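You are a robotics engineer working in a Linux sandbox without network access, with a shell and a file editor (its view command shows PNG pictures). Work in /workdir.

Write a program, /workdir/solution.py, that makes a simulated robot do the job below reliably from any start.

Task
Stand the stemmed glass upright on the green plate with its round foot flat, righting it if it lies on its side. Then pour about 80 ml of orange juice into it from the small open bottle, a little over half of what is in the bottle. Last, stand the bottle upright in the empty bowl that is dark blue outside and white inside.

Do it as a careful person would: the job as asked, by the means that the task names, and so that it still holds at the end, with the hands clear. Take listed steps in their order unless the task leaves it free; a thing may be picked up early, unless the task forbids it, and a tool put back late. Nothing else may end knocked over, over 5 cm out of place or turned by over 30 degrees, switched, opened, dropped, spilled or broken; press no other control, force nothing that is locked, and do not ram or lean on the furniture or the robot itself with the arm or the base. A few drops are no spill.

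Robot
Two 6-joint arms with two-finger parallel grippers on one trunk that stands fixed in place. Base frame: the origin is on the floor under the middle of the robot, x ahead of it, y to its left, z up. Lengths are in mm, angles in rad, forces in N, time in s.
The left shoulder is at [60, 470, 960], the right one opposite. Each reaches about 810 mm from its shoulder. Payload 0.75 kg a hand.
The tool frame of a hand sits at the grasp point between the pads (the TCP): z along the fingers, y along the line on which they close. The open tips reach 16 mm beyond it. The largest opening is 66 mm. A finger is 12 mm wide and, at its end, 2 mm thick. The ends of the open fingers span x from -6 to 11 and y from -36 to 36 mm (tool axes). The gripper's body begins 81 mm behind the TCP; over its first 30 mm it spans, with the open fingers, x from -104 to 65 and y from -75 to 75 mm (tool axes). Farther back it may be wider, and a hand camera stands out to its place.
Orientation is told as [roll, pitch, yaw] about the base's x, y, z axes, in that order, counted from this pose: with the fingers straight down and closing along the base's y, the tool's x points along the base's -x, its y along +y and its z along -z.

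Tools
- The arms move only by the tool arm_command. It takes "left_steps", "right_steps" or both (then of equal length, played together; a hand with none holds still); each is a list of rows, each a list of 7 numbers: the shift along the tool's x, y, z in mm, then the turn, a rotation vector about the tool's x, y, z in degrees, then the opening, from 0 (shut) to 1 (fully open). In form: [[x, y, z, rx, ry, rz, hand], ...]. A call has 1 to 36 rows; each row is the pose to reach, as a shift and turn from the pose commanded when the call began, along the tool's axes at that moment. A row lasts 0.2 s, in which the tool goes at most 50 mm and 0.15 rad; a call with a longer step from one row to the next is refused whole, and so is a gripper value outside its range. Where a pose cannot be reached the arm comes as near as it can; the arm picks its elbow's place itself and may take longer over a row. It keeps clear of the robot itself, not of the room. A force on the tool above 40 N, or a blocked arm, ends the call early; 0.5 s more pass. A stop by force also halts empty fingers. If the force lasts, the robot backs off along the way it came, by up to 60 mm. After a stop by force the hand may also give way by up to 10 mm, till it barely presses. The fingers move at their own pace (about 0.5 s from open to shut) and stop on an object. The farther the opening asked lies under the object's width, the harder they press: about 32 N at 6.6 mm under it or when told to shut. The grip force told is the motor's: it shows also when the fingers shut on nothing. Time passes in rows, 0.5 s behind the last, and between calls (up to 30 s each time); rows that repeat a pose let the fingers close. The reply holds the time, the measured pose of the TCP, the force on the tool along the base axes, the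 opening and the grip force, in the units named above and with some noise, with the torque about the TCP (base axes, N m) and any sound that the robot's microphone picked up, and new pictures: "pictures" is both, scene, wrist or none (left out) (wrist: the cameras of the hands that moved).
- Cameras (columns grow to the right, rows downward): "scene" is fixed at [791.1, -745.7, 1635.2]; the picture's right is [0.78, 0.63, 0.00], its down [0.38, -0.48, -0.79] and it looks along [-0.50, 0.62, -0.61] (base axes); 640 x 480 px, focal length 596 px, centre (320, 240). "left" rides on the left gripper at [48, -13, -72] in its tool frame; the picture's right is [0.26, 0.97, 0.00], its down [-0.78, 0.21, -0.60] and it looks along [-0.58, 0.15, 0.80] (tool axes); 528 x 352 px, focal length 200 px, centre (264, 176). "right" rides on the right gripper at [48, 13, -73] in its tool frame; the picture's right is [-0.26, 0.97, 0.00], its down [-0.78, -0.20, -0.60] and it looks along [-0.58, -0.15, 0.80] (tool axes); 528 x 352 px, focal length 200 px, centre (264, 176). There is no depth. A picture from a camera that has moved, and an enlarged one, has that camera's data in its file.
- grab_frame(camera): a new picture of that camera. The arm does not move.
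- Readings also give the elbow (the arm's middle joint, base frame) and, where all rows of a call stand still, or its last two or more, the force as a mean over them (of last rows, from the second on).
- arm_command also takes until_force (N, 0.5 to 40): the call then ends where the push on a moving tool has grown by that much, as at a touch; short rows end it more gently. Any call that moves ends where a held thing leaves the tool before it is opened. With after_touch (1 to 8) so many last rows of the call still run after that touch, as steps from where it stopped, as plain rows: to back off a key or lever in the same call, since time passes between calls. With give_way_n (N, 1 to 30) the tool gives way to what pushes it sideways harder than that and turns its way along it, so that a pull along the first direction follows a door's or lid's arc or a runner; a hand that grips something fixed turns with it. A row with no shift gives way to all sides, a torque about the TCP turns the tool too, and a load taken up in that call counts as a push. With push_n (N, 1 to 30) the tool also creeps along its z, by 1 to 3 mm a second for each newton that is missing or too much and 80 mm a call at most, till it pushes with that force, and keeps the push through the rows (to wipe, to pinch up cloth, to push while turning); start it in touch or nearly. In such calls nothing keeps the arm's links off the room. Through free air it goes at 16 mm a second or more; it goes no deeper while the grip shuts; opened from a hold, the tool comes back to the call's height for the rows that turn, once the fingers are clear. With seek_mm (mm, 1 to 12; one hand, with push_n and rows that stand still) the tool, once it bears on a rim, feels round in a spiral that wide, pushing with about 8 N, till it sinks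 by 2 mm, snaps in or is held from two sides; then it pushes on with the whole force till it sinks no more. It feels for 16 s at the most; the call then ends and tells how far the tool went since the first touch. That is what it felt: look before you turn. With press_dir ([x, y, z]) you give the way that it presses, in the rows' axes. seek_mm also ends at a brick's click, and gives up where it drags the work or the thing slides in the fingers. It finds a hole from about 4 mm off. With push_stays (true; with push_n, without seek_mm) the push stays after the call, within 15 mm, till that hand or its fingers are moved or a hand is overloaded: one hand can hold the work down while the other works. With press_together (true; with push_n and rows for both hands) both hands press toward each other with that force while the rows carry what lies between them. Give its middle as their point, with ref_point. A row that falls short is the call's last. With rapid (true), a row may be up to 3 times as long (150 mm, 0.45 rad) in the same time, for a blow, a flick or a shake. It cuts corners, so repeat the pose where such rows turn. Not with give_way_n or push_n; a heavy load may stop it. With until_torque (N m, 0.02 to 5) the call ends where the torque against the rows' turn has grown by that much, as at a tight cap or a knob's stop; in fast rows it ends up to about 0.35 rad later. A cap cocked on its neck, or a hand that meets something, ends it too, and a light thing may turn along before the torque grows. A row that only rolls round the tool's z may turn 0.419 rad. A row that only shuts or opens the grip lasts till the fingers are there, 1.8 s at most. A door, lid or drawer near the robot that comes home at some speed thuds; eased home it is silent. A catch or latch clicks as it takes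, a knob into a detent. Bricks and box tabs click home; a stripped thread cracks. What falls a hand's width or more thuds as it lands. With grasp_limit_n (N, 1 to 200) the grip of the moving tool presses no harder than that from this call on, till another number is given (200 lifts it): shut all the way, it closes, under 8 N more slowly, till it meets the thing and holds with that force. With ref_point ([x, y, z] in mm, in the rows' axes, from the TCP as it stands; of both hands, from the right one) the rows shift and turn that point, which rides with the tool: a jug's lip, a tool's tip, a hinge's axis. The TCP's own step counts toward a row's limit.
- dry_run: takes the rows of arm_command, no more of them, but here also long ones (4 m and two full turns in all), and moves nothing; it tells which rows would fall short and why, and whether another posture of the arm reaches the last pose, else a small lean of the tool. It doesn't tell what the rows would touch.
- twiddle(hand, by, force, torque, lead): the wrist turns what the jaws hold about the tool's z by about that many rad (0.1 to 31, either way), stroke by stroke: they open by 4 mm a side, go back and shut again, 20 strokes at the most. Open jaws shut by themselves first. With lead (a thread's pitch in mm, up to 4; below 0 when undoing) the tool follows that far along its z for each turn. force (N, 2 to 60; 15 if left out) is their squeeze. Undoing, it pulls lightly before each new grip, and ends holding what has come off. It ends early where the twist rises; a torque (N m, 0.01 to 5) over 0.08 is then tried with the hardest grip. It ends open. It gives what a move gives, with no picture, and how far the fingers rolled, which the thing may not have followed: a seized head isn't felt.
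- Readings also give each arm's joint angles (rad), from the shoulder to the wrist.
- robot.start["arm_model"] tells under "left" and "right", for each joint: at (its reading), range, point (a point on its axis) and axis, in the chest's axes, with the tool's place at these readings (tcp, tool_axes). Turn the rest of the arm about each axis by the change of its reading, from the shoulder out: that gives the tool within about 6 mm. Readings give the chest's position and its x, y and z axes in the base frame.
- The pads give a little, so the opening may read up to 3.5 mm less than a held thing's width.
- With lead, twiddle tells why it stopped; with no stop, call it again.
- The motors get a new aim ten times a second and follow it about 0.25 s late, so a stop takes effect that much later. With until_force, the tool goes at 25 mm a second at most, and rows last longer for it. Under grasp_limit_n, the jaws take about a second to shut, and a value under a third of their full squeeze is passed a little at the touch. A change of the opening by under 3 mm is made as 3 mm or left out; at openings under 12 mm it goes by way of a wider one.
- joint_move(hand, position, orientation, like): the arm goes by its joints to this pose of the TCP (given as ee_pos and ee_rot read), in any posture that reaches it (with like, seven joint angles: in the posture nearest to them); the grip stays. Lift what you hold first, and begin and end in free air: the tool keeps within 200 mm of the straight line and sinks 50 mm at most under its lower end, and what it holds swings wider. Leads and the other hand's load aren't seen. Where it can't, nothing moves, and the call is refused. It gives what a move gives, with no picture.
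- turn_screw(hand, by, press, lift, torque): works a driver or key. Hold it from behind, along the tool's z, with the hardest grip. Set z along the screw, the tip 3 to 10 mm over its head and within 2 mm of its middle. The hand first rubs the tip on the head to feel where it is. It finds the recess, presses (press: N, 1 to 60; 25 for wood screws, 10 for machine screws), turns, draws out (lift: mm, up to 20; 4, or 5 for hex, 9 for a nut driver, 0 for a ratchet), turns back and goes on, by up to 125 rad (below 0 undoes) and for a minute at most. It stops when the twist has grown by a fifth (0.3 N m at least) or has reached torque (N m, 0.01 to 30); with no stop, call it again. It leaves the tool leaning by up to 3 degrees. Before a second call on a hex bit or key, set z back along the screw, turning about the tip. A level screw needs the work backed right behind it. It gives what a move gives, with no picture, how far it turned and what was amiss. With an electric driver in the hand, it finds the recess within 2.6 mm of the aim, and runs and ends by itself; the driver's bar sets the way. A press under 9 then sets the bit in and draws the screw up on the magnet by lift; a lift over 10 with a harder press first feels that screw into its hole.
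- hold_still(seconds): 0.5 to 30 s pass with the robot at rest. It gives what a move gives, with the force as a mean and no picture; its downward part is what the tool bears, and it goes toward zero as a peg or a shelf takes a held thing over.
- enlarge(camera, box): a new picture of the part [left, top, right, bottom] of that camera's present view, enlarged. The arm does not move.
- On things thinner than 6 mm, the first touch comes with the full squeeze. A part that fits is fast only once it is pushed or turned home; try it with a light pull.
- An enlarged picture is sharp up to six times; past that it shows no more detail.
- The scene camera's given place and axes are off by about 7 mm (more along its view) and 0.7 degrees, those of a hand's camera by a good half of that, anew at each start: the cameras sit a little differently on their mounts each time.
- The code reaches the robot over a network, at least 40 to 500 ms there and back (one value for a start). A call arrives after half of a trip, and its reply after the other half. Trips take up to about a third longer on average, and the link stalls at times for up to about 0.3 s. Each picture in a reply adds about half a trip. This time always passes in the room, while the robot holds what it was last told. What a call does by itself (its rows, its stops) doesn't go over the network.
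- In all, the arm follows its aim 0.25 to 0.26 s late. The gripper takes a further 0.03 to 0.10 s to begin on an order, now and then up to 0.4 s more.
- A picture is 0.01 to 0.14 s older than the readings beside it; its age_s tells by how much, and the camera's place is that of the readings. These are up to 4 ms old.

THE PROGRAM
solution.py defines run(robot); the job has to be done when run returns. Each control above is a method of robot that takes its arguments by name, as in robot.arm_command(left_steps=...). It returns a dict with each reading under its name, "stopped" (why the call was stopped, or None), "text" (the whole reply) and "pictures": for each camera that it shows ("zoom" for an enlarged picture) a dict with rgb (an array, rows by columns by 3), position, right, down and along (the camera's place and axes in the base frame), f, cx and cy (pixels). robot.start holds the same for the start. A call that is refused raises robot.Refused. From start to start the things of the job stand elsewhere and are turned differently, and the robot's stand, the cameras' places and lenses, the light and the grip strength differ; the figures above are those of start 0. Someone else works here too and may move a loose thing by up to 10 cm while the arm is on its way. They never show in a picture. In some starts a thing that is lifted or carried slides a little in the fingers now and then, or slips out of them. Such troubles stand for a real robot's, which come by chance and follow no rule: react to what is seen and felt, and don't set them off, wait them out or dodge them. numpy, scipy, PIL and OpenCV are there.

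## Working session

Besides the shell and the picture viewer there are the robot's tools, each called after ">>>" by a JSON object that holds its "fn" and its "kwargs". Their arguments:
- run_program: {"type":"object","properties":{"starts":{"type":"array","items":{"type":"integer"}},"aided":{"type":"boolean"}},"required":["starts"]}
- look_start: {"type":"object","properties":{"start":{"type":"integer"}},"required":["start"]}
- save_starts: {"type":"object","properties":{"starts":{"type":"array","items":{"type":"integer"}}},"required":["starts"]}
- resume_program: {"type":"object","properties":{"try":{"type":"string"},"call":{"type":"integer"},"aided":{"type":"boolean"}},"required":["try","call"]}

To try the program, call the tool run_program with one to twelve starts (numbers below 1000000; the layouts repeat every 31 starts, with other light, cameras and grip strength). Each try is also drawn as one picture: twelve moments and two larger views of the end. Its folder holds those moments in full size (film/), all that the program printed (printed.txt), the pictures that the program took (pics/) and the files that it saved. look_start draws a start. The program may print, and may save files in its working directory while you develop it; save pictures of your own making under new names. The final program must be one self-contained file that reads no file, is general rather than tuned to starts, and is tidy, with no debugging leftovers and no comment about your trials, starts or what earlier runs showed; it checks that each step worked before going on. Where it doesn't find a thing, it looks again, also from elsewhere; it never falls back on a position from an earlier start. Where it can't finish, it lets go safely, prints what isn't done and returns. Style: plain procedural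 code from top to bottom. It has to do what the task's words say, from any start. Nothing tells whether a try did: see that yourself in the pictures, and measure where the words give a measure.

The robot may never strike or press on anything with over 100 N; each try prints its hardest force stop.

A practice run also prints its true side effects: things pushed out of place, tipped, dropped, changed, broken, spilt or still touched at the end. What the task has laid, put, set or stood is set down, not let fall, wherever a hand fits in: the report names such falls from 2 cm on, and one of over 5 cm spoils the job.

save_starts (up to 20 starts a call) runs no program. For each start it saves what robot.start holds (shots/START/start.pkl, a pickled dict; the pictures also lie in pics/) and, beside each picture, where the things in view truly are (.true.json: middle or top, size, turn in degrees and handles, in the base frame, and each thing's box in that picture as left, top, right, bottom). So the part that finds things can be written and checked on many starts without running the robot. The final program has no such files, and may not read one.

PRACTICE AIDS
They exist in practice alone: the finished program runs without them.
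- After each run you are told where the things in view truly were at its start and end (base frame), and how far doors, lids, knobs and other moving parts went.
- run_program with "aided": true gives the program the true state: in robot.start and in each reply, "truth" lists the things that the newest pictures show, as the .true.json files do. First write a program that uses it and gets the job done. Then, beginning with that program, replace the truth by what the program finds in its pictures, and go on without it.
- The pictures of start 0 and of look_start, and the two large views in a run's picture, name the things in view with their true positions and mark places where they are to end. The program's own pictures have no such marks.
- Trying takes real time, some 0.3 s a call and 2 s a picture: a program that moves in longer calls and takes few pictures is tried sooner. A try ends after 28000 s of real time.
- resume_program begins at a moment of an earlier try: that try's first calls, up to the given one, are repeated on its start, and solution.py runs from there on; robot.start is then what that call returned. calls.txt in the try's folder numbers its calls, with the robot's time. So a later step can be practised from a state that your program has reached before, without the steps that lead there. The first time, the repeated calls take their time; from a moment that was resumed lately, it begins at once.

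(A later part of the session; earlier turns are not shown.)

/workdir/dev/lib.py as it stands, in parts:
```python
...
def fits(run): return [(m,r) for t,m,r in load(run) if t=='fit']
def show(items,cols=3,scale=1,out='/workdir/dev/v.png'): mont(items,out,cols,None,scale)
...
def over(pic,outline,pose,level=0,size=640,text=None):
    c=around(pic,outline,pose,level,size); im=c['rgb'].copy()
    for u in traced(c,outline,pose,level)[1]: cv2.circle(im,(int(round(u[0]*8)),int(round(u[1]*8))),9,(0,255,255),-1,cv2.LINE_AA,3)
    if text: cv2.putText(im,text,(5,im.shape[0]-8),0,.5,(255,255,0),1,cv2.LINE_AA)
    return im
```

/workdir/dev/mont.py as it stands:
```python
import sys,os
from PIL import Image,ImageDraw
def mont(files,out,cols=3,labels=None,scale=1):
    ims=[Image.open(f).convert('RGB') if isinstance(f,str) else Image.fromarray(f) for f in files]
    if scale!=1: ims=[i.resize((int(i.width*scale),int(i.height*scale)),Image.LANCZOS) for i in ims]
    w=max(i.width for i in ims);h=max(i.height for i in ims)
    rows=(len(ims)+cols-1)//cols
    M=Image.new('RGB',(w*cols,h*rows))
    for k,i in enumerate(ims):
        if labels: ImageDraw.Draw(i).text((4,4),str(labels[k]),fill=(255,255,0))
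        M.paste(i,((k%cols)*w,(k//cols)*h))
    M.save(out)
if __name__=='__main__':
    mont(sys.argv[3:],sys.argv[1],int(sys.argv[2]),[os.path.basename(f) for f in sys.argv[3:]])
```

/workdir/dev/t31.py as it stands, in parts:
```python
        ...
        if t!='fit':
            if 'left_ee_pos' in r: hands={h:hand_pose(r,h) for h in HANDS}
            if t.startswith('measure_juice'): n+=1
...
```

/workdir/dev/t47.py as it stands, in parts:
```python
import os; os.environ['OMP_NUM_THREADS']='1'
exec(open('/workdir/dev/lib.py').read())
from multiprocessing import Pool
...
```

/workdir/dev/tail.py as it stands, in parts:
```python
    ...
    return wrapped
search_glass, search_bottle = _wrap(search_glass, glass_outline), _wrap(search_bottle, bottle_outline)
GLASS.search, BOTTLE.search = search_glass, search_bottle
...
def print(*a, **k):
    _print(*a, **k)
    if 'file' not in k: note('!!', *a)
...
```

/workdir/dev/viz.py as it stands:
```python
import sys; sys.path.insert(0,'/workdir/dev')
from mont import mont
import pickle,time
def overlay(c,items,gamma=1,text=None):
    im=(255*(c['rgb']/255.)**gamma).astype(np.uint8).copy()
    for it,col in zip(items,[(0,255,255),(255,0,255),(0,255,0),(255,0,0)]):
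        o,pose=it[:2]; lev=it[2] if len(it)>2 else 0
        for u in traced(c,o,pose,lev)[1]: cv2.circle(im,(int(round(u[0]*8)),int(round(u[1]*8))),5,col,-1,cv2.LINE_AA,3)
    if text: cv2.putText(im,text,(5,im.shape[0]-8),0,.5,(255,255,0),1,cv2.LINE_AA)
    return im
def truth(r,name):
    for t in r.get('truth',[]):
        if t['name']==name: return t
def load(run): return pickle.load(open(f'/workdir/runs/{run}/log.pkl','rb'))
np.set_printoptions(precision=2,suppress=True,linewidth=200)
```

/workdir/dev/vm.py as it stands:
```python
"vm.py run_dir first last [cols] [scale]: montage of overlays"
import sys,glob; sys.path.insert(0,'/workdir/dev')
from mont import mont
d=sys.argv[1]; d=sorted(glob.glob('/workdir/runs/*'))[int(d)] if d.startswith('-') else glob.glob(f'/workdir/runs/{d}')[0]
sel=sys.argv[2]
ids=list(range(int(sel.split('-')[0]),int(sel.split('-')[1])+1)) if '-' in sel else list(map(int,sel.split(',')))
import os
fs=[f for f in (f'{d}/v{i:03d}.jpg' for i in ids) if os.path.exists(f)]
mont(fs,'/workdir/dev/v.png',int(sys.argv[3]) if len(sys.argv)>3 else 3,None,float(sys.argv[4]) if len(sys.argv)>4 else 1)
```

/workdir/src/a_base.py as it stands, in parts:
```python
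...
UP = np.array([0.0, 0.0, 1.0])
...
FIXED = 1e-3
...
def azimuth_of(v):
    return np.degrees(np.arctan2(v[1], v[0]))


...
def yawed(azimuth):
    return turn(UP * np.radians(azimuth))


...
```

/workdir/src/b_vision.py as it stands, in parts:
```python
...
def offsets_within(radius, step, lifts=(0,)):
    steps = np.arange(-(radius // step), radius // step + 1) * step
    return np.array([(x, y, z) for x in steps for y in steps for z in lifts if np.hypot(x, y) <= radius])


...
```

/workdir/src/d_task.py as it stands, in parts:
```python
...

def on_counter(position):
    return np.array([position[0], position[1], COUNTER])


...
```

View /workdir/dev/v.png

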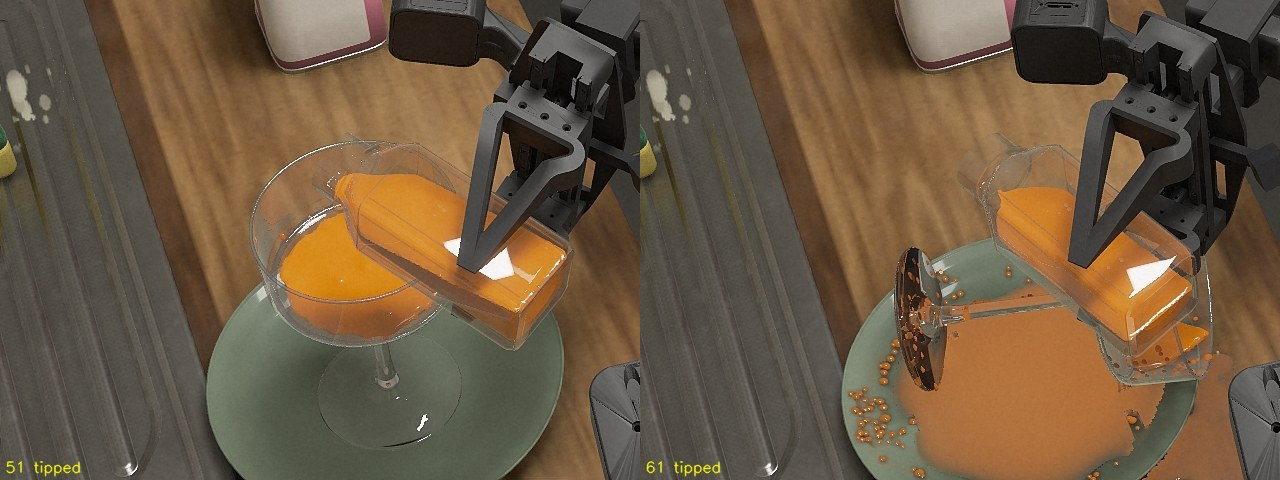

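```bash
cd /workdir && grep -n "bottle" runs/037_start24/dbg.txt | cut -c1-230 | head -50; grep -n "pick_bottle\|seek_bottle" runs/03[5-7]*/dbg.txt | grep " v[0-9]" | awk '{print $1,$2,$3,$(NF-9),$(NF-8),$(NF-7),$(NF-6),$(NF-5),$(NF-4),$(NF-3),$(NF-2),$(NF-1),$NF}' | head -60
```

```text
50:   v22 seek_bottle<pick_bottle search bottle [487.4 207.9 889.2] tilt 0.2 az 175 yaw 53.9 level 70.3 m 0.49 (1.0s) off [  9.  13. -11.]
51:   v23 seek_bottle<pick_bottle search bottle [ 661.8 -265.9  835.9] tilt 5.5 az -177 yaw 89.0 level 56.9 m 0.26 (1.0s) off [ 178. -461.  -64.]
52:   v24 seek_bottle<pick_bottle search bottle [487.7 208.4 890.2] tilt 0.3 az -150 yaw 53.5 level 70.4 m 0.50 (1.1s) off [  9.  13. -10.]
53:   v25 seek_bottle<pick_bottle search bottle [ 656.7 -349.1  889.6] tilt 5.3 az -177 yaw 89.5 level 60.4 m 0.21 (1.0s) off [ 173. -544.  -11.]
55:   v26 seek_bottle<pick_bottle search bottle [503.3 197.3 882. ] tilt 5.2 az -137 yaw 59.0 level 82.1 m 0.66 (0.9s) off [ 21.  -2. -18.]
57:#68 112.6 move_joints<pick_bottle l at [ 405.   236.1 1078.1] err [-1.9 -1.   0.3] [-0.   0.6 -0.3] F [ 2. -2.  8.] w 66.0 0.1 q4,5 -0.19 0.80  
58:   v27 pick_bottle<serve_juice search bottle [491.  198.3 885.6] tilt 5.4 az -138 yaw 51.9 level 81.5 m 0.73 (2.7s) off [  9.  -1. -15.]
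59:#71 120.8 take<take_bottle l at [ 436.6  221.  1028.5] err [-3.  -0.3 -2.5] [ 0.5  0.5 -0.1] F [-4.  1.  4.] w 66.0 0.0 q4,5 -0.05 0.64  
61:   v28 take<take_bottle search bottle [485.3 193.6 886.2] tilt 4.7 az -152 yaw 41.3 level 81.8 m 0.60 (0.6s) off [  3.  -4. -14.]
62:#75 126.5 take<take_bottle l at [452.9 211.8 994.4] err [-5.2  1.4 -7.1] [ 0.7  0.9 -0.2] F [-13.   6.  -3.] w 66.0 0.1 q4,5 0.27 0.57  
64:   v29 take<take_bottle search bottle [488.4 192.3 883.4] tilt 5.5 az -148 yaw 42.0 level 81.8 m 0.57 (0.5s) off [  5.  -6. -17.]
66:   OPEN v30 juice bottle [478.0, 195.0, 964.0] tilt 0 plate [522.0, -250.0, 910.0] tilt 0 bowl [478.0, -11.0, 934.0] tilt 0
68:   SHUT v31 juice bottle [480.0, 197.0, 964.0] tilt 0 plate [522.0, -250.0, 910.0] tilt 0 bowl [478.0, -11.0, 934.0] tilt 0
69:#83 139.0 lift<pick_bottle l at [ 489.4  185.1 1101.7] err [  3.1  -1.8 -27.9] [ 1.7  2.7 -0.1] F [ -1.   1. -12.] w 48.8 32.9 q4,5 0.16 0.98  
70:#84 140.7 move_joints<pass_bottle l at [ 206.1   56.2 1113.3] err [  6.   -4.9 -16.2] [2.1 0.6 0.5] F [  7. -15.   4.] w 48.8 33.0 q4,5 0.37 1.10  
71:#85 142.8 move_joints<pass_bottle r at [ 195.9  -76.4 1061.5] err [ 0.5 -3.5 -6.2] [-0.8  0.3 -0.5] F [ -7. -10.   1.] w 66.0 0.0 q4,5 -0.64 -0.83  
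72:   v32 pass_bottle<serve_juice search bottle [ 207.3   75.  1050.6] tilt 6.3 az -19 yaw 3.3 level 76.5 m 0.94 (1.9s) off [10.  9.  0.]
73:#88 150.6 take<take_bottle r at [ 213.8  -12.7 1075.1] err [-2.2 -1.6 -8.8] [-1.2  0.2  0.1] F [-10. -10.   1.] w 66.0 0.1 q4,5 -0.90 -0.86  
75:   v33 take<take_bottle search bottle [ 205.3   68.2 1053.9] tilt 6.2 az -22 yaw 89.7 level 81.5 m 0.93 (0.4s) off [9. 1. 3.]
76:#92 155.7 take<take_bottle r at [ 207.8   18.5 1078.2] err [-0.8 -2.3 -9.2] [-1.1  0.4  0. ] F [ -5. -14.  -0.] w 66.0 0.1 q4,5 -0.73 -0.75  
78:   v34 take<take_bottle search bottle [ 205.    67.8 1054.2] tilt 6.3 az -26 yaw 85.6 level 81.5 m 0.89 (0.4s) off [ 8. -0.  3.]
80:   OPEN v35 juice bottle [202.0, 66.0, 1115.0] tilt 6 plate [522.0, -250.0, 910.0] tilt 0 bowl [478.0, -11.0, 934.0] tilt 0
82:   SHUT v36 juice bottle [203.0, 67.0, 1116.0] tilt 6 plate [522.0, -250.0, 910.0] tilt 0 bowl [478.0, -11.0, 934.0] tilt 0
83:#100 171.0 withdraw<pass_bottle l at [ 202.2   60.3 1118.4] err [  2.1  -0.8 -19.1] [2.5 1.1 0.5] F [ -5.   8. -17.] w 49.9 0.1 q4,5 0.37 1.12  heard: thud, thud
92:   v37 note_slide<note_slide search bottle [ 197.9   91.1 1087.6] tilt 11.2 az -64 yaw 89.7 level 83.9 m 0.26 (0.3s) off [ -41. -108. 1126.]
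102:   v38 note_slide<note_slide search bottle [ 215.6   43.9 1154.5] tilt 5.6 az 76 yaw 85.9 level 80.4 m 0.16 (0.4s) off [ -27. -138. 1194.]
105:!! While pouring the juice: the bottle has slipped out.
112:   v39 seek_bottle<pick_bottle search bottle [ 654.3 -263.3  913.9] tilt 5.7 az -172 yaw 89.5 level 82.6 m 0.23 (0.9s) off [ 404. -452.  954.]
113:   v40 seek_bottle<pick_bottle search bottle [ 660.6 -260.3  849.8] tilt 5.6 az -177 yaw 89.1 level 63.5 m 0.26 (0.9s) off [ 410. -449.  889.]
114:   v41 seek_bottle<pick_bottle search bottle [ 657.5 -202.2  871.3] tilt 5.0 az -176 yaw 89.8 level 90.9 m 0.24 (0.9s) off [ 408. -391.  911.]
115:   v42 seek_bottle<pick_bottle search bottle [ 654.7 -144.6  900. ] tilt 5.5 az -176 yaw 89.9 level 79.8 m 0.25 (0.8s) off [ 405. -333.  940.]
117:   v43 seek_bottle<pick_bottle search bottle [613.1 290.1 923.2] tilt 6.1 az 108 yaw 86.6 level 78.4 m 0.26 (0.8s) off [367. 109. 963.]
118:   v44 seek_bottle<pick_bottle search bottle [407.  106.7 904.6] tilt 0.4 az 90 yaw 85.3 level 62.2 m 0.23 (0.8s) off [163. -81. 945.]
119:   v45 seek_bottle<pick_bottle search bottle [798.7 381.5 891.7] tilt 5.1 az -179 yaw 6.3 level 84.1 m 0.25 (0.9s) off [549. 193. 931.]
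120:   v46 seek_bottle<pick_bottle search bottle [787.9 333.4 924.2] tilt 3.6 az 31 yaw 75.5 level 76.9 m 0.23 (0.9s) off [547. 148. 964.]
123:   v47 seek_bottle<pick_bottle search bottle [ 530.  -125.6  915.8] tilt 8.0 az -8 yaw 85.4 level 78.9 m 0.24 (0.9s) off [ 295. -315.  955.]
124:   v48 seek_bottle<pick_bottle search bottle [ 312.1 -187.8  857.1] tilt 3.5 az 56 yaw 74.1 level 69.1 m 0.21 (0.9s) off [  70. -373.  897.]
125:   v49 seek_bottle<pick_bottle search bottle [592.3 130.8 914. ] tilt 6.1 az -165 yaw 63.9 level 78.2 m 0.34 (1.0s) off [342. -59. 954.]
126:   v50 seek_bottle<pick_bottle search bottle [ 392.8 -206.7  917.1] tilt 3.3 az -178 yaw 87.9 level 67.6 m 0.23 (0.9s) off [ 145. -395.  957.]
129:   v51 seek_bottle<pick_bottle search bottle [514.1 245.  929. ] tilt 3.3 az -11 yaw 83.7 level 58.0 m 0.29 (0.9s) off [274.  56. 969.]
130:   v52 seek_bottle<pick_bottle search bottle [542.7 296.1 914. ] tilt 1.6 az 42 yaw 79.6 level 56.7 m 0.22 (0.9s) off [300. 109. 954.]
131:   v53 seek_bottle<pick_bottle search bottle [553.6 207.9 901.9] tilt 4.3 az -147 yaw 42.4 level 88.0 m 0.28 (0.8s) off [306.  17. 942.]
132:   v54 seek_bottle<pick_bottle search bottle [345.9  15.8 916.3] tilt 4.4 az 140 yaw 86.2 level 70.1 m 0.21 (0.8s) off [  98. -169.  956.]
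135:   v55 seek_bottle<pick_bottle search bottle [ 408.3 -180.5  908.5] tilt 4.9 az -135 yaw 83.7 level 78.0 m 0.22 (0.8s) off [ 160. -372.  948.]
136:   v56 seek_bottle<pick_bottle search bottle [ 551.3 -458.7  914.7] tilt 1.7 az -60 yaw 3.6 level 56.7 m 0.34 (0.9s) off [ 308. -648.  955.]
137:   v57 seek_bottle<pick_bottle search bottle [ 400.3 -379.8  922.8] tilt 1.6 az 137 yaw 5.3 level 62.3 m 0.19 (0.9s) off [ 155. -567.  963.]
138:   v58 seek_bottle<pick_bottle search bottle [ 406.2 -187.1  911.8] tilt 4.1 az -142 yaw 82.9 level 79.6 m 0.21 (0.8s) off [ 159. -378.  952.]
140:!! While pouring the juice: the bottle was not found.
141:!! Not done: pouring the juice, standing the bottle in the bowl. About 0 ml are poured.
runs/037_start21/dbg.txt:45: v20 seek_bottle<pick_bottle 71.7 level 70.5 m 0.84 (0.9s) off [9. 9. 7.]
runs/037_start21/dbg.txt:47: v21 pick_bottle<serve_juice level 69.7 m 0.60 (2.4s) off [ -2. 10. -10.]
runs/037_start22/dbg.txt:48: v20 seek_bottle<pick_bottle 5.8 level 70.2 m 0.74 (1.0s) off [14. 3. -1.]
runs/037_start22/dbg.txt:50: v21 pick_bottle<serve_juice 1.1 level 73.3 m 0.77 (2.5s) off [-3. -4. -5.]
runs/037_start23/dbg.txt:49: v20 seek_bottle<pick_bottle level 70.7 m 0.63 (0.9s) off [ -6. -19. -25.]
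runs/037_start23/dbg.txt:51: v21 pick_bottle<serve_juice level 71.2 m 0.81 (2.5s) off [ -5. -10. 5.]
runs/037_start24/dbg.txt:50: v22 seek_bottle<pick_bottle level 70.3 m 0.49 (1.0s) off [ 9. 13. -11.]
runs/037_start24/dbg.txt:51: v23 seek_bottle<pick_bottle level 56.9 m 0.26 (1.0s) off [ 178. -461. -64.]
runs/037_start24/dbg.txt:52: v24 seek_bottle<pick_bottle level 70.4 m 0.50 (1.1s) off [ 9. 13. -10.]
runs/037_start24/dbg.txt:53: v25 seek_bottle<pick_bottle level 60.4 m 0.21 (1.0s) off [ 173. -544. -11.]
runs/037_start24/dbg.txt:55: v26 seek_bottle<pick_bottle level 82.1 m 0.66 (0.9s) off [ 21. -2. -18.]
runs/037_start24/dbg.txt:58: v27 pick_bottle<serve_juice level 81.5 m 0.73 (2.7s) off [ 9. -1. -15.]
runs/037_start24/dbg.txt:112: v39 seek_bottle<pick_bottle level 82.6 m 0.23 (0.9s) off [ 404. -452. 954.]
runs/037_start24/dbg.txt:113: v40 seek_bottle<pick_bottle level 63.5 m 0.26 (0.9s) off [ 410. -449. 889.]
runs/037_start24/dbg.txt:114: v41 seek_bottle<pick_bottle level 90.9 m 0.24 (0.9s) off [ 408. -391. 911.]
runs/037_start24/dbg.txt:115: v42 seek_bottle<pick_bottle level 79.8 m 0.25 (0.8s) off [ 405. -333. 940.]
runs/037_start24/dbg.txt:117: v43 seek_bottle<pick_bottle 86.6 level 78.4 m 0.26 (0.8s) off [367. 109. 963.]
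runs/037_start24/dbg.txt:118: v44 seek_bottle<pick_bottle 85.3 level 62.2 m 0.23 (0.8s) off [163. -81. 945.]
runs/037_start24/dbg.txt:119: v45 seek_bottle<pick_bottle 6.3 level 84.1 m 0.25 (0.9s) off [549. 193. 931.]
runs/037_start24/dbg.txt:120: v46 seek_bottle<pick_bottle 75.5 level 76.9 m 0.23 (0.9s) off [547. 148. 964.]
runs/037_start24/dbg.txt:123: v47 seek_bottle<pick_bottle level 78.9 m 0.24 (0.9s) off [ 295. -315. 955.]
runs/037_start24/dbg.txt:124: v48 seek_bottle<pick_bottle level 69.1 m 0.21 (0.9s) off [ 70. -373. 897.]
runs/037_start24/dbg.txt:125: v49 seek_bottle<pick_bottle 63.9 level 78.2 m 0.34 (1.0s) off [342. -59. 954.]
runs/037_start24/dbg.txt:126: v50 seek_bottle<pick_bottle level 67.6 m 0.23 (0.9s) off [ 145. -395. 957.]
runs/037_start24/dbg.txt:129: v51 seek_bottle<pick_bottle 83.7 level 58.0 m 0.29 (0.9s) off [274. 56. 969.]
runs/037_start24/dbg.txt:130: v52 seek_bottle<pick_bottle 79.6 level 56.7 m 0.22 (0.9s) off [300. 109. 954.]
runs/037_start24/dbg.txt:131: v53 seek_bottle<pick_bottle 42.4 level 88.0 m 0.28 (0.8s) off [306. 17. 942.]
runs/037_start24/dbg.txt:132: v54 seek_bottle<pick_bottle level 70.1 m 0.21 (0.8s) off [ 98. -169. 956.]
runs/037_start24/dbg.txt:135: v55 seek_bottle<pick_bottle level 78.0 m 0.22 (0.8s) off [ 160. -372. 948.]
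runs/037_start24/dbg.txt:136: v56 seek_bottle<pick_bottle level 56.7 m 0.34 (0.9s) off [ 308. -648. 955.]
runs/037_start24/dbg.txt:137: v57 seek_bottle<pick_bottle level 62.3 m 0.19 (0.9s) off [ 155. -567. 963.]
runs/037_start24/dbg.txt:138: v58 seek_bottle<pick_bottle level 79.6 m 0.21 (0.8s) off [ 159. -378. 952.]
runs/037_start26/dbg.txt:91: v33 seek_bottle<pick_bottle 39.9 level 72.5 m 0.73 (0.9s) off [-14. 16. 25.]
runs/037_start26/dbg.txt:93: v34 pick_bottle<serve_juice 37.5 level 82.9 m 0.76 (2.2s) off [-1. -1. -8.]
runs/037_start27/dbg.txt:46: v20 seek_bottle<pick_bottle 48.1 level 71.3 m 0.65 (1.0s) off [-4. -7. -7.]
runs/037_start27/dbg.txt:48: v21 pick_bottle<serve_juice 48.6 level 72.1 m 0.72 (2.4s) off [-4. 3. -2.]
runs/037_start28/dbg.txt:52: v20 seek_bottle<pick_bottle level 62.9 m 0.43 (0.9s) off [ 3. -10. -0.]
runs/037_start28/dbg.txt:53: v21 seek_bottle<pick_bottle level 93.6 m 0.32 (1.0s) off [ 4. -6. -11.]
runs/037_start28/dbg.txt:54: v22 seek_bottle<pick_bottle level 61.4 m 0.19 (1.0s) off [ 220. -591. -7.]
runs/037_start28/dbg.txt:55: v23 seek_bottle<pick_bottle level 71.9 m 0.20 (1.0s) off [ 220. -466. -4.]
runs/037_start28/dbg.txt:57: v24 seek_bottle<pick_bottle 70.8 level 66.1 m 0.33 (0.8s) off [44. -7. 10.]
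runs/037_start28/dbg.txt:58: v25 seek_bottle<pick_bottle 12.8 level 77.8 m 0.32 (0.9s) off [325. 135. 7.]
runs/037_start28/dbg.txt:59: v26 seek_bottle<pick_bottle level 55.1 m 0.19 (0.9s) off [ -26. -410. -18.]
runs/037_start28/dbg.txt:60: v27 seek_bottle<pick_bottle 84.3 level 71.3 m 0.22 (0.9s) off [135. 126. 13.]
runs/037_start28/dbg.txt:63: v28 seek_bottle<pick_bottle 76.1 level 74.7 m 0.70 (0.9s) off [-15. -3. -50.]
runs/037_start28/dbg.txt:66: v29 pick_bottle<serve_juice level 81.7 m 0.88 (2.6s) off [ 1. -2. -12.]
runs/037_start29/dbg.txt:47: v20 seek_bottle<pick_bottle level 71.0 m 0.73 (0.9s) off [ 5. -18. -13.]
runs/037_start29/dbg.txt:49: v21 pick_bottle<serve_juice 62.5 level 72.7 m 0.73 (2.6s) off [-4. 0. 3.]
runs/037_start30/dbg.txt:44: v20 seek_bottle<pick_bottle level 71.3 m 0.67 (1.1s) off [ -9. -10. 1.]
runs/037_start30/dbg.txt:46: v21 pick_bottle<serve_juice 42.0 level 72.2 m 0.77 (2.3s) off [-3. 0. 12.]
```

```bash
cd /workdir && python dev/vm.py 037_start24 22,27,29,32,34,36 3 0.85
```

```text
(no output)
```

View /workdir/dev/v.png

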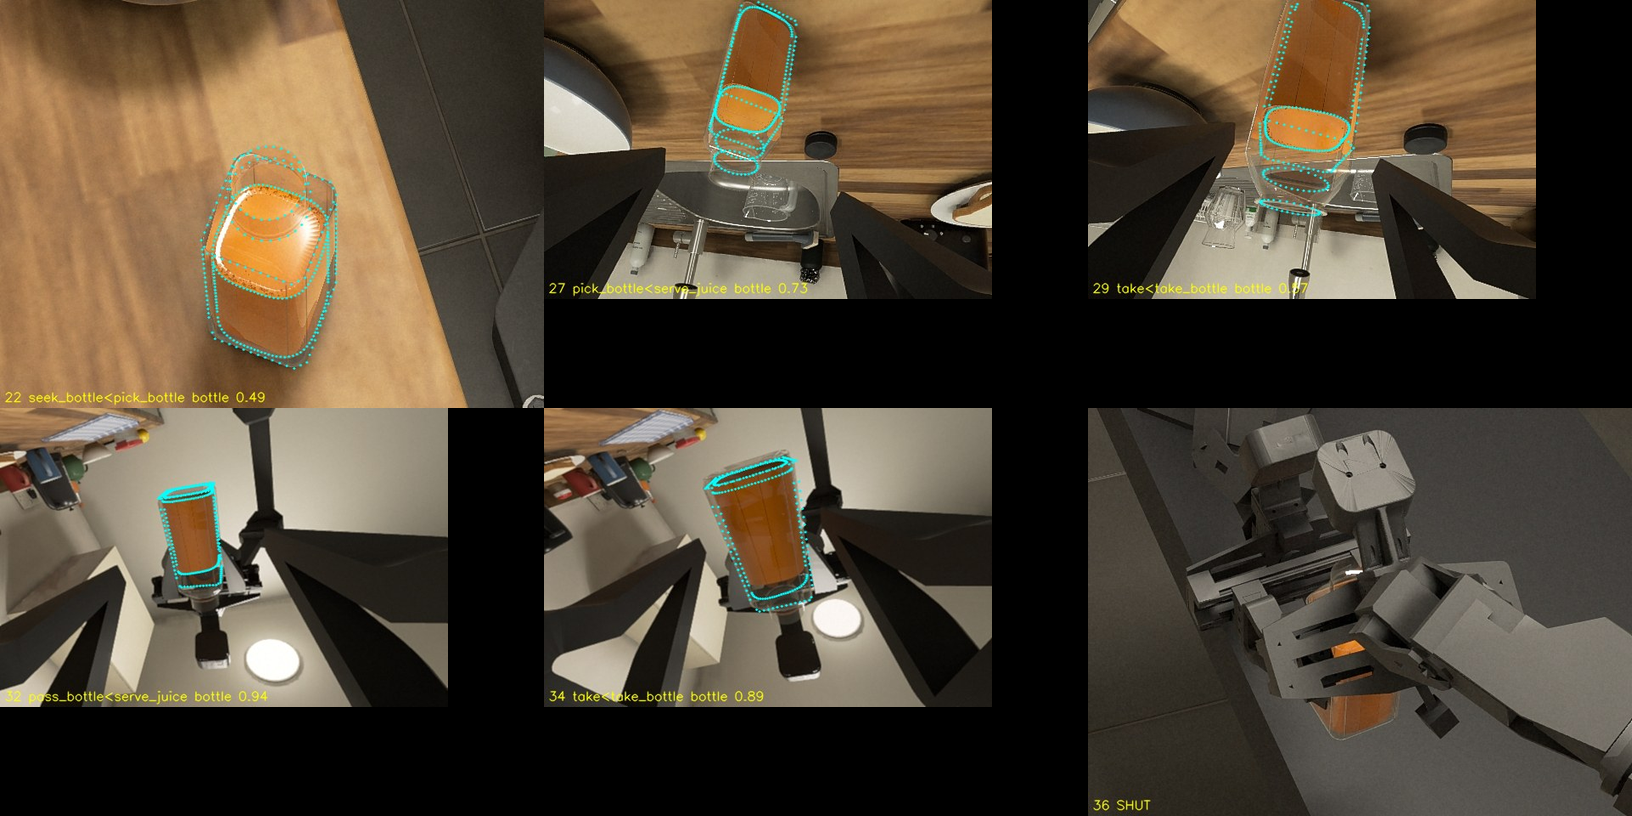

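```bash
cd /workdir && sed -n 79,84p runs/037_start24/dbg.txt | cut -c1-200; cat dev/lib.py; cat > dev/t44.py <<'EOF'
exec(open('/workdir/dev/lib.py').read())
import glob,re
for f in sorted(glob.glob('runs/03[3-7]*/log.pkl')):
    log=pickle.load(open(f,'rb'))
    out=[]; last=None
    for who,a,r in log:
        if who!='fit':
            if 'left_ee_pos' in r: last=r
            continue
        if a['outline']!='bottle_outline': continue
        w=a['who']
        if w.startswith(('seek_bottle','pick_bottle')) and r['match']>0.4: out.append('%s %.0f/%.2f'%(w[:4]+('S' if a['picture']['position'][2]>1500 else 'h'),r['level'],r['match']))
        if w.startswith('pass_bottle<serve'):
            t=a['truth'].get('juice bottle')
            out.append('pass %.0f  L-seen %.0f L-true %.0f'%(r['level'],last['left_ee_pos'][2]-r['pose'][0][2], last['left_ee_pos'][2]-t['centre'][2]+64 if t else 0))
    txt=open(f.replace('log.pkl','dbg.txt')).read()
    m=re.search(r'full ([\d.]+)',txt); 
    w=re.findall(r'set_grip<take ([lr]).* w ([\d.]+)',txt)
    print(f[5:-8],' | '.join(out),'FULL',m and m.group(1),w)
EOF
python dev/t44.py
```

```text
#96 161.6 settle<take r at [ 208.5   65.5 1089. ] err [ -0.4  -2.  -10. ] [-1.2  0.5 -0.4] F [ -5. -13.   1.] w 66.0 0.0 q4,5 -0.68 -0.68  
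   OPEN v35 juice bottle [202.0, 66.0, 1115.0] tilt 6 plate [522.0, -250.0, 910.0] tilt 0 bowl [478.0, -11.0, 934.0] tilt 0
#98 168.6 set_grip<set_grip r at [ 207.9   66.7 1089.9] err [-1.  -0.8 -9.1] [-1.1  0.5  0. ] F [-3. -7.  3.] w 49.2 33.0 q4,5 -0.69 -0.68  
   SHUT v36 juice bottle [203.0, 67.0, 1116.0] tilt 6 plate [522.0, -250.0, 910.0] tilt 0 bowl [478.0, -11.0, 934.0] tilt 0
#100 171.0 withdraw<pass_bottle l at [ 202.2   60.3 1118.4] err [  2.1  -0.8 -19.1] [2.5 1.1 0.5] F [ -5.   8. -17.] w 49.9 0.1 q4,5 0.37 1.12  heard: thud, thud
#101 172.9 glide_in_reach<withdraw l at [ 197.7   64.  1136.5] err [  -8.8  -70.7 -113.6] [ 2.8  2.7 -0.5] F [ 6. -4. 13.] w 40.5 0.1 q4,5 0.39 1.20 stopped in row 6 (left hand): the force on the tool
import sys,glob,pickle,time
sys.path.insert(0,'/workdir/dev')
exec(''.join(open(f).read() for f in sorted(glob.glob('/workdir/src/*.py'))))
exec(open('/workdir/dev/viz.py').read())
def fits(run): return [(m,r) for t,m,r in load(run) if t=='fit']
def show(items,cols=3,scale=1,out='/workdir/dev/v.png'): mont(items,out,cols,None,scale)
def desc(f): 
    p,l,m=f; z=p[1][:,2]
    return '%s tilt %.1f az %.0f yaw %.1f lev %.1f m %.2f'%(p[0].round(1),angle(z,UP),azimuth_of(z),azimuth_of(p[1][:,0])%90,l,m)
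def magnified(pic,box,k,gamma=.7):
    x0,y0,x1,y1=box
    rgb=cv2.resize((255*(pic['rgb'][y0:y1,x0:x1]/255)**gamma).astype(np.uint8),None,fx=k,fy=k,interpolation=cv2.INTER_CUBIC)
    return dict(pic,rgb=rgb,f=pic['f']*k,cx=(pic['cx']-x0)*k,cy=(pic['cy']-y0)*k)
def around(pic,outline,pose,level,size=640,pad=12):
    u=traced(pic,outline,pose,level)[1]; H,W=pic['rgb'].shape[:2]
    lo=np.maximum(u.min(0)-pad,0).astype(int); hi=np.minimum(u.max(0)+pad,[W,H]).astype(int)
    return magnified(pic,(*lo,*hi),size/(hi-lo).max())
def over(pic,outline,pose,level=0,size=640,text=None):
    c=around(pic,outline,pose,level,size); im=c['rgb'].copy()
    for u in traced(c,outline,pose,level)[1]: cv2.circle(im,(int(round(u[0]*8)),int(round(u[1]*8))),9,(0,255,255),-1,cv2.LINE_AA,3)
    if text: cv2.putText(im,text,(5,im.shape[0]-8),0,.5,(255,255,0),1,cv2.LINE_AA)
    return im
033_start10  FULL None []
033_start16 seekS 70/0.78 | pickh 70/0.71 FULL 70.5 []
033_start19 seekS 70/0.84 | pickh 71/0.69 FULL 70.8 []
033_start7 seekS 71/0.65 | pickh 71/0.75 FULL 70.8 []
034_start19  FULL None []
034_start20 seekS 70/0.53 | pickh 71/0.79 | pass 73  L-seen 92 L-true 79 FULL 0.0 []
036_start19  FULL None []
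037_start21 seekS 71/0.84 | pickh 70/0.60 | pass 69  L-seen 85 L-true 86 FULL 0.0 []
037_start22 seekS 70/0.74 | pickh 73/0.77 | pass 70  L-seen 84 L-true 74 FULL 0.0 []
037_start23 seekS 71/0.63 | pickh 71/0.81 | pass 78  L-seen 73 L-true 84 FULL 0.0 []
037_start24 seekS 70/0.49 | seekS 70/0.50 | seekh 82/0.66 | pickh 82/0.73 | pass 77  L-seen 62 L-true 63 FULL None []
037_start26 seekS 73/0.73 | pickh 83/0.76 | pass 72  L-seen 70 L-true 76 FULL 0.0 []
037_start27 seekS 71/0.65 | pickh 72/0.72 | pass 70  L-seen 88 L-true 74 FULL 0.0 []
037_start28 seekS 63/0.43 | seekh 75/0.70 | pickh 82/0.88 | pass 77  L-seen 97 L-true 77 FULL 0.0 []
037_start29 seekS 71/0.73 | pickh 73/0.73 | pass 73  L-seen 98 L-true 89 FULL 0.0 []
037_start30 seekS 71/0.67 | pickh 72/0.77 | pass 75  L-seen 80 L-true 88 FULL 0.0 []
```

```bash
cd /workdir && cat > dev/t45.py <<'EOF'
import os; os.environ['OMP_NUM_THREADS']='1'
exec(open('/workdir/dev/lib.py').read())
from multiprocessing import Pool
items=[]
for f in sorted(glob.glob('runs/03[3-7]*/log.pkl')):
    for a,r in fits(f[5:-8]):
        if a['outline']=='bottle_outline' and a['who'].startswith(('seek_bottle','pick_bottle')) and r['match']>0.4: items.append((f[5:-8],a,r))
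def one(it):
    run,a,r=it; pic=a['picture']; g,offs,grain,spread=a['args']
    out=[]
    for lev in (58,64,70.5,76,82,88):
        gs=[((r['pose'][0]+UP*(r['level']-lev),yawed(azimuth_of(r['pose'][1][:,0])+d)),lev) for d in (-8,0,8)]
        p,l,m=search_bottle(pic,gs,offsets_within(24,4,range(-16,17,4)),4,(*spread[:6],FIXED))
        out.append('%.2f'%m)
    return '%s v%d %s %s lev %.0f m %.2f : %s'%(run,a['v'],a['who'][:4],'S' if pic['position'][2]>1500 else 'h',r['level'],r['match'],' '.join(out))
with Pool(2) as p: print('\n'.join(p.map(one,items)))
EOF
python dev/t45.py
```

```text
033_start16 v22 seek S lev 70 m 0.78 : 0.62 0.59 0.75 0.61 0.61 0.58
033_start16 v23 pick h lev 70 m 0.71 : 0.66 0.70 0.70 0.60 0.63 0.58
033_start19 v22 seek S lev 70 m 0.84 : 0.64 0.65 0.80 0.69 0.62 0.59
033_start19 v23 pick h lev 71 m 0.69 : 0.60 0.70 0.67 0.54 0.55 0.55
033_start7 v20 seek S lev 71 m 0.65 : 0.44 0.44 0.62 0.56 0.44 0.43
033_start7 v21 pick h lev 71 m 0.75 : 0.63 0.71 0.70 0.67 0.72 0.73
034_start20 v40 seek S lev 70 m 0.53 : 0.44 0.48 0.53 0.43 0.41 0.40
034_start20 v41 pick h lev 71 m 0.79 : 0.69 0.70 0.77 0.74 0.77 0.81
037_start21 v20 seek S lev 71 m 0.84 : 0.61 0.61 0.84 0.68 0.55 0.58
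037_start21 v21 pick h lev 70 m 0.60 : 0.60 0.65 0.56 0.58 0.63 0.64
037_start22 v20 seek S lev 70 m 0.74 : 0.63 0.63 0.74 0.59 0.56 0.58
037_start22 v21 pick h lev 73 m 0.77 : 0.70 0.71 0.74 0.76 0.76 0.73
037_start23 v20 seek S lev 71 m 0.63 : 0.60 0.53 0.64 0.59 0.55 0.51
037_start23 v21 pick h lev 71 m 0.81 : 0.63 0.66 0.81 0.72 0.70 0.68
037_start24 v22 seek S lev 70 m 0.49 : 0.40 0.49 0.49 0.41 0.43 0.45
037_start24 v24 seek S lev 70 m 0.50 : 0.40 0.49 0.50 0.42 0.43 0.45
037_start24 v26 seek h lev 82 m 0.66 : 0.60 0.57 0.65 0.62 0.67 0.65
037_start24 v27 pick h lev 82 m 0.73 : 0.63 0.59 0.69 0.71 0.73 0.69
037_start26 v33 seek S lev 73 m 0.73 : 0.54 0.52 0.71 0.58 0.50 0.49
037_start26 v34 pick h lev 83 m 0.76 : 0.67 0.63 0.70 0.74 0.76 0.74
037_start27 v20 seek S lev 71 m 0.65 : 0.51 0.56 0.64 0.55 0.51 0.50
037_start27 v21 pick h lev 72 m 0.72 : 0.61 0.57 0.67 0.67 0.69 0.66
037_start28 v20 seek S lev 63 m 0.43 : 0.38 0.42 0.44 0.45 0.45 0.43
037_start28 v28 seek h lev 75 m 0.70 : 0.75 0.71 0.72 0.74 0.73 0.64
037_start28 v29 pick h lev 82 m 0.88 : 0.77 0.77 0.82 0.84 0.88 0.83
037_start29 v20 seek S lev 71 m 0.73 : 0.50 0.54 0.72 0.64 0.51 0.55
037_start29 v21 pick h lev 73 m 0.73 : 0.59 0.59 0.74 0.68 0.66 0.64
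037_start30 v20 seek S lev 71 m 0.67 : 0.48 0.51 0.66 0.60 0.48 0.47
037_start30 v21 pick h lev 72 m 0.77 : 0.61 0.62 0.73 0.72 0.73 0.65
```

```bash
cd /workdir && cat > dev/t46.py <<'EOF'
exec(open('/workdir/dev/lib.py').read())
ims=[]
for run,v in (('037_start28',20),('037_start24',22),('034_start20',40),('037_start28',29),('037_start24',27),('037_start26',34)):
    a,r=[(a,r) for a,r in fits(run) if a['v']==v][0]
    pic=a['picture']; spread=a['args'][3]; lev=70.5
    gs=[((r['pose'][0]+UP*(r['level']-lev),yawed(azimuth_of(r['pose'][1][:,0])+d)),lev) for d in (-8,0,8)]
    p,l,m=search_bottle(pic,gs,offsets_within(24,4,range(-16,17,4)),4,(*spread[:6],FIXED))
    ims.append(over(pic,bottle_outline,p,l,520,'%s %.2f'%(run,m)))
show(ims,3)
EOF
python dev/t46.py
```

```text
(no output)
```

View /workdir/dev/v.png

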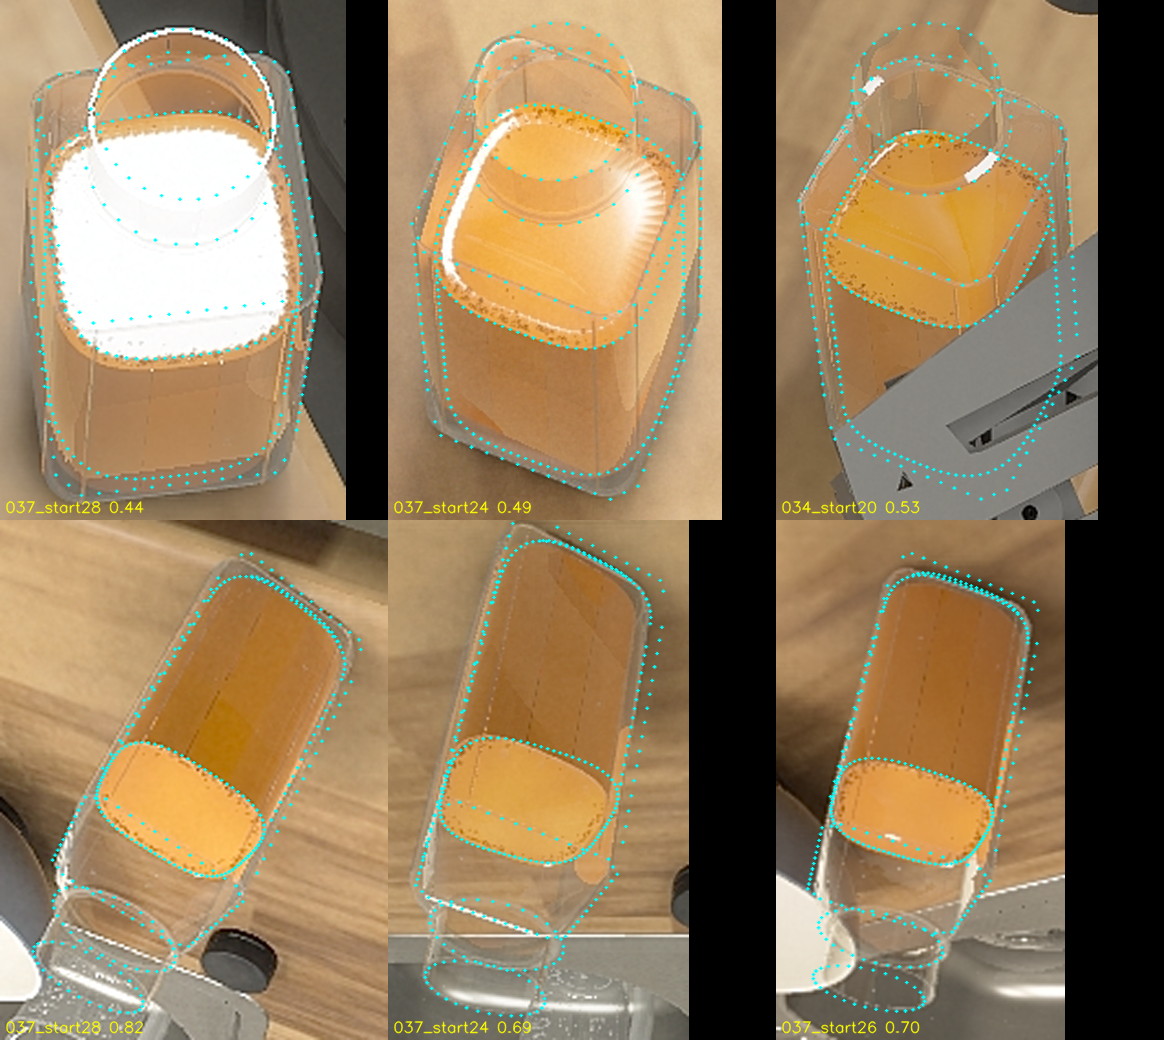

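```bash
cd /workdir && grep -h "seek_bottle" runs/0[23]*/dbg.txt | grep " v[0-9]" | grep off | python3 -c "
import sys,re
good=[];bad=[]
for l in sys.stdin:
    m=float(re.search(r' m ([-\d.]+)',l).group(1)); o=[float(x) for x in re.search(r'off \[(.*)\]',l).group(1).split()]
    (good if max(abs(o[0]),abs(o[1]))<40 else bad).append(m)
print(sorted(good)); print(sorted(bad)[-20:],len(bad))
"; grep -h "pass_bottle" runs/03[3-7]*/dbg.txt | grep " v[0-9]" | cut -c1-200
```

```text
[0.17, 0.17, 0.18, 0.19, 0.32, 0.43, 0.45, 0.49, 0.5, 0.53, 0.55, 0.61, 0.63, 0.65, 0.65, 0.65, 0.65, 0.66, 0.67, 0.67, 0.67, 0.68, 0.68, 0.69, 0.7, 0.7, 0.7, 0.7, 0.71, 0.73, 0.73, 0.73, 0.74, 0.74, 0.77, 0.77, 0.78, 0.78, 0.78, 0.78, 0.82, 0.84, 0.84, 0.87, 0.9, 0.9]
[0.3, 0.3, 0.3, 0.31, 0.31, 0.31, 0.31, 0.31, 0.31, 0.32, 0.32, 0.32, 0.32, 0.33, 0.33, 0.33, 0.34, 0.34, 0.37, 0.56] 138
   v46 pass_bottle<serve_juice search bottle [ 175.1   77.5 1028.3] tilt 2.3 az -48 yaw 4.9 level 72.8 m 1.30 (1.6s) off [-22.  15. -14.]
   v75 pass_bottle<stand_bottle search bottle [ 219.3   52.2 1048.5] tilt 0.6 az 29 yaw 84.6 level 30.8 m 0.82 (0.8s) off [ 3.  5. -3.]
   v26 pass_bottle<serve_juice search bottle [ 175.    62.  1029.7] tilt 3.3 az -76 yaw 85.5 level 69.5 m 1.19 (1.5s) off [-24.   5.   1.]
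   v66 pass_bottle<stand_bottle search bottle [ 213.6   47.1 1041.5] tilt 2.9 az 144 yaw 85.1 level 29.1 m 0.74 (0.8s) off [-8. -3. -4.]
   v26 pass_bottle<serve_juice search bottle [ 200.8   61.5 1029.2] tilt 3.5 az -148 yaw 88.7 level 69.9 m 1.24 (2.0s) off [ -3.   6. -10.]
   v59 pass_bottle<stand_bottle search bottle [ 195.    56.8 1040.4] tilt 2.9 az 27 yaw 83.2 level 27.9 m 0.82 (0.7s) off [-3.  3. -7.]
   v26 pass_bottle<serve_juice search bottle [ 223.1   76.8 1035.6] tilt 6.1 az -37 yaw 83.6 level 77.8 m 0.95 (2.0s) off [24. 10. 11.]
   v66 pass_bottle<stand_bottle search bottle [ 202.8   54.6 1039.9] tilt 4.9 az 174 yaw 1.8 level 30.8 m 0.78 (0.7s) off [ 3. -9.  2.]
   v32 pass_bottle<serve_juice search bottle [ 207.3   75.  1050.6] tilt 6.3 az -19 yaw 3.3 level 76.5 m 0.94 (1.9s) off [10.  9.  0.]
   v39 pass_bottle<serve_juice search bottle [ 220.4   60.9 1042.5] tilt 7.4 az -30 yaw 82.6 level 72.3 m 0.98 (1.8s) off [26.  3.  5.]
   v72 pass_bottle<stand_bottle search bottle [ 192.    63.  1023.7] tilt 4.1 az 133 yaw 89.5 level 30.7 m 0.88 (0.7s) off [-0.  1.  0.]
   v26 pass_bottle<serve_juice search bottle [ 200.8   63.9 1026.3] tilt 1.8 az -115 yaw 89.3 level 70.3 m 1.33 (1.9s) off [ -4.   4. -14.]
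   v58 pass_bottle<stand_bottle search bottle [ 202.5   57.9 1045.4] tilt 1.8 az 59 yaw 82.3 level 31.3 m 0.85 (0.7s) off [-0.  3. -7.]
   v34 pass_bottle<serve_juice search bottle [ 219.7   68.3 1027. ] tilt 1.7 az -49 yaw 84.2 level 76.7 m 1.08 (1.8s) off [ 20.  10. -20.]
   v86 pass_bottle<stand_bottle search bottle [ 186.5   65.  1054.8] tilt 1.4 az 67 yaw 84.2 level 33.4 m 0.87 (0.7s) off [-1. 12.  2.]
   v26 pass_bottle<serve_juice search bottle [ 214.8   66.3 1015.8] tilt 2.4 az -47 yaw 86.7 level 72.5 m 1.12 (1.8s) off [13. 10. -9.]
   v68 pass_bottle<stand_bottle search bottle [ 192.3   60.5 1048.4] tilt 1.7 az 132 yaw 82.3 level 30.3 m 0.81 (0.7s) off [0. 5. 7.]
   v26 pass_bottle<serve_juice search bottle [ 192.6   77.2 1041.6] tilt 3.8 az -166 yaw 1.9 level 75.4 m 1.01 (1.8s) off [-14.  14.   7.]
   v60 pass_bottle<stand_bottle search bottle [ 204.2   45.7 1044.2] tilt 1.5 az 134 yaw 81.9 level 30.2 m 0.61 (0.7s) off [-9. -8.  7.]
```

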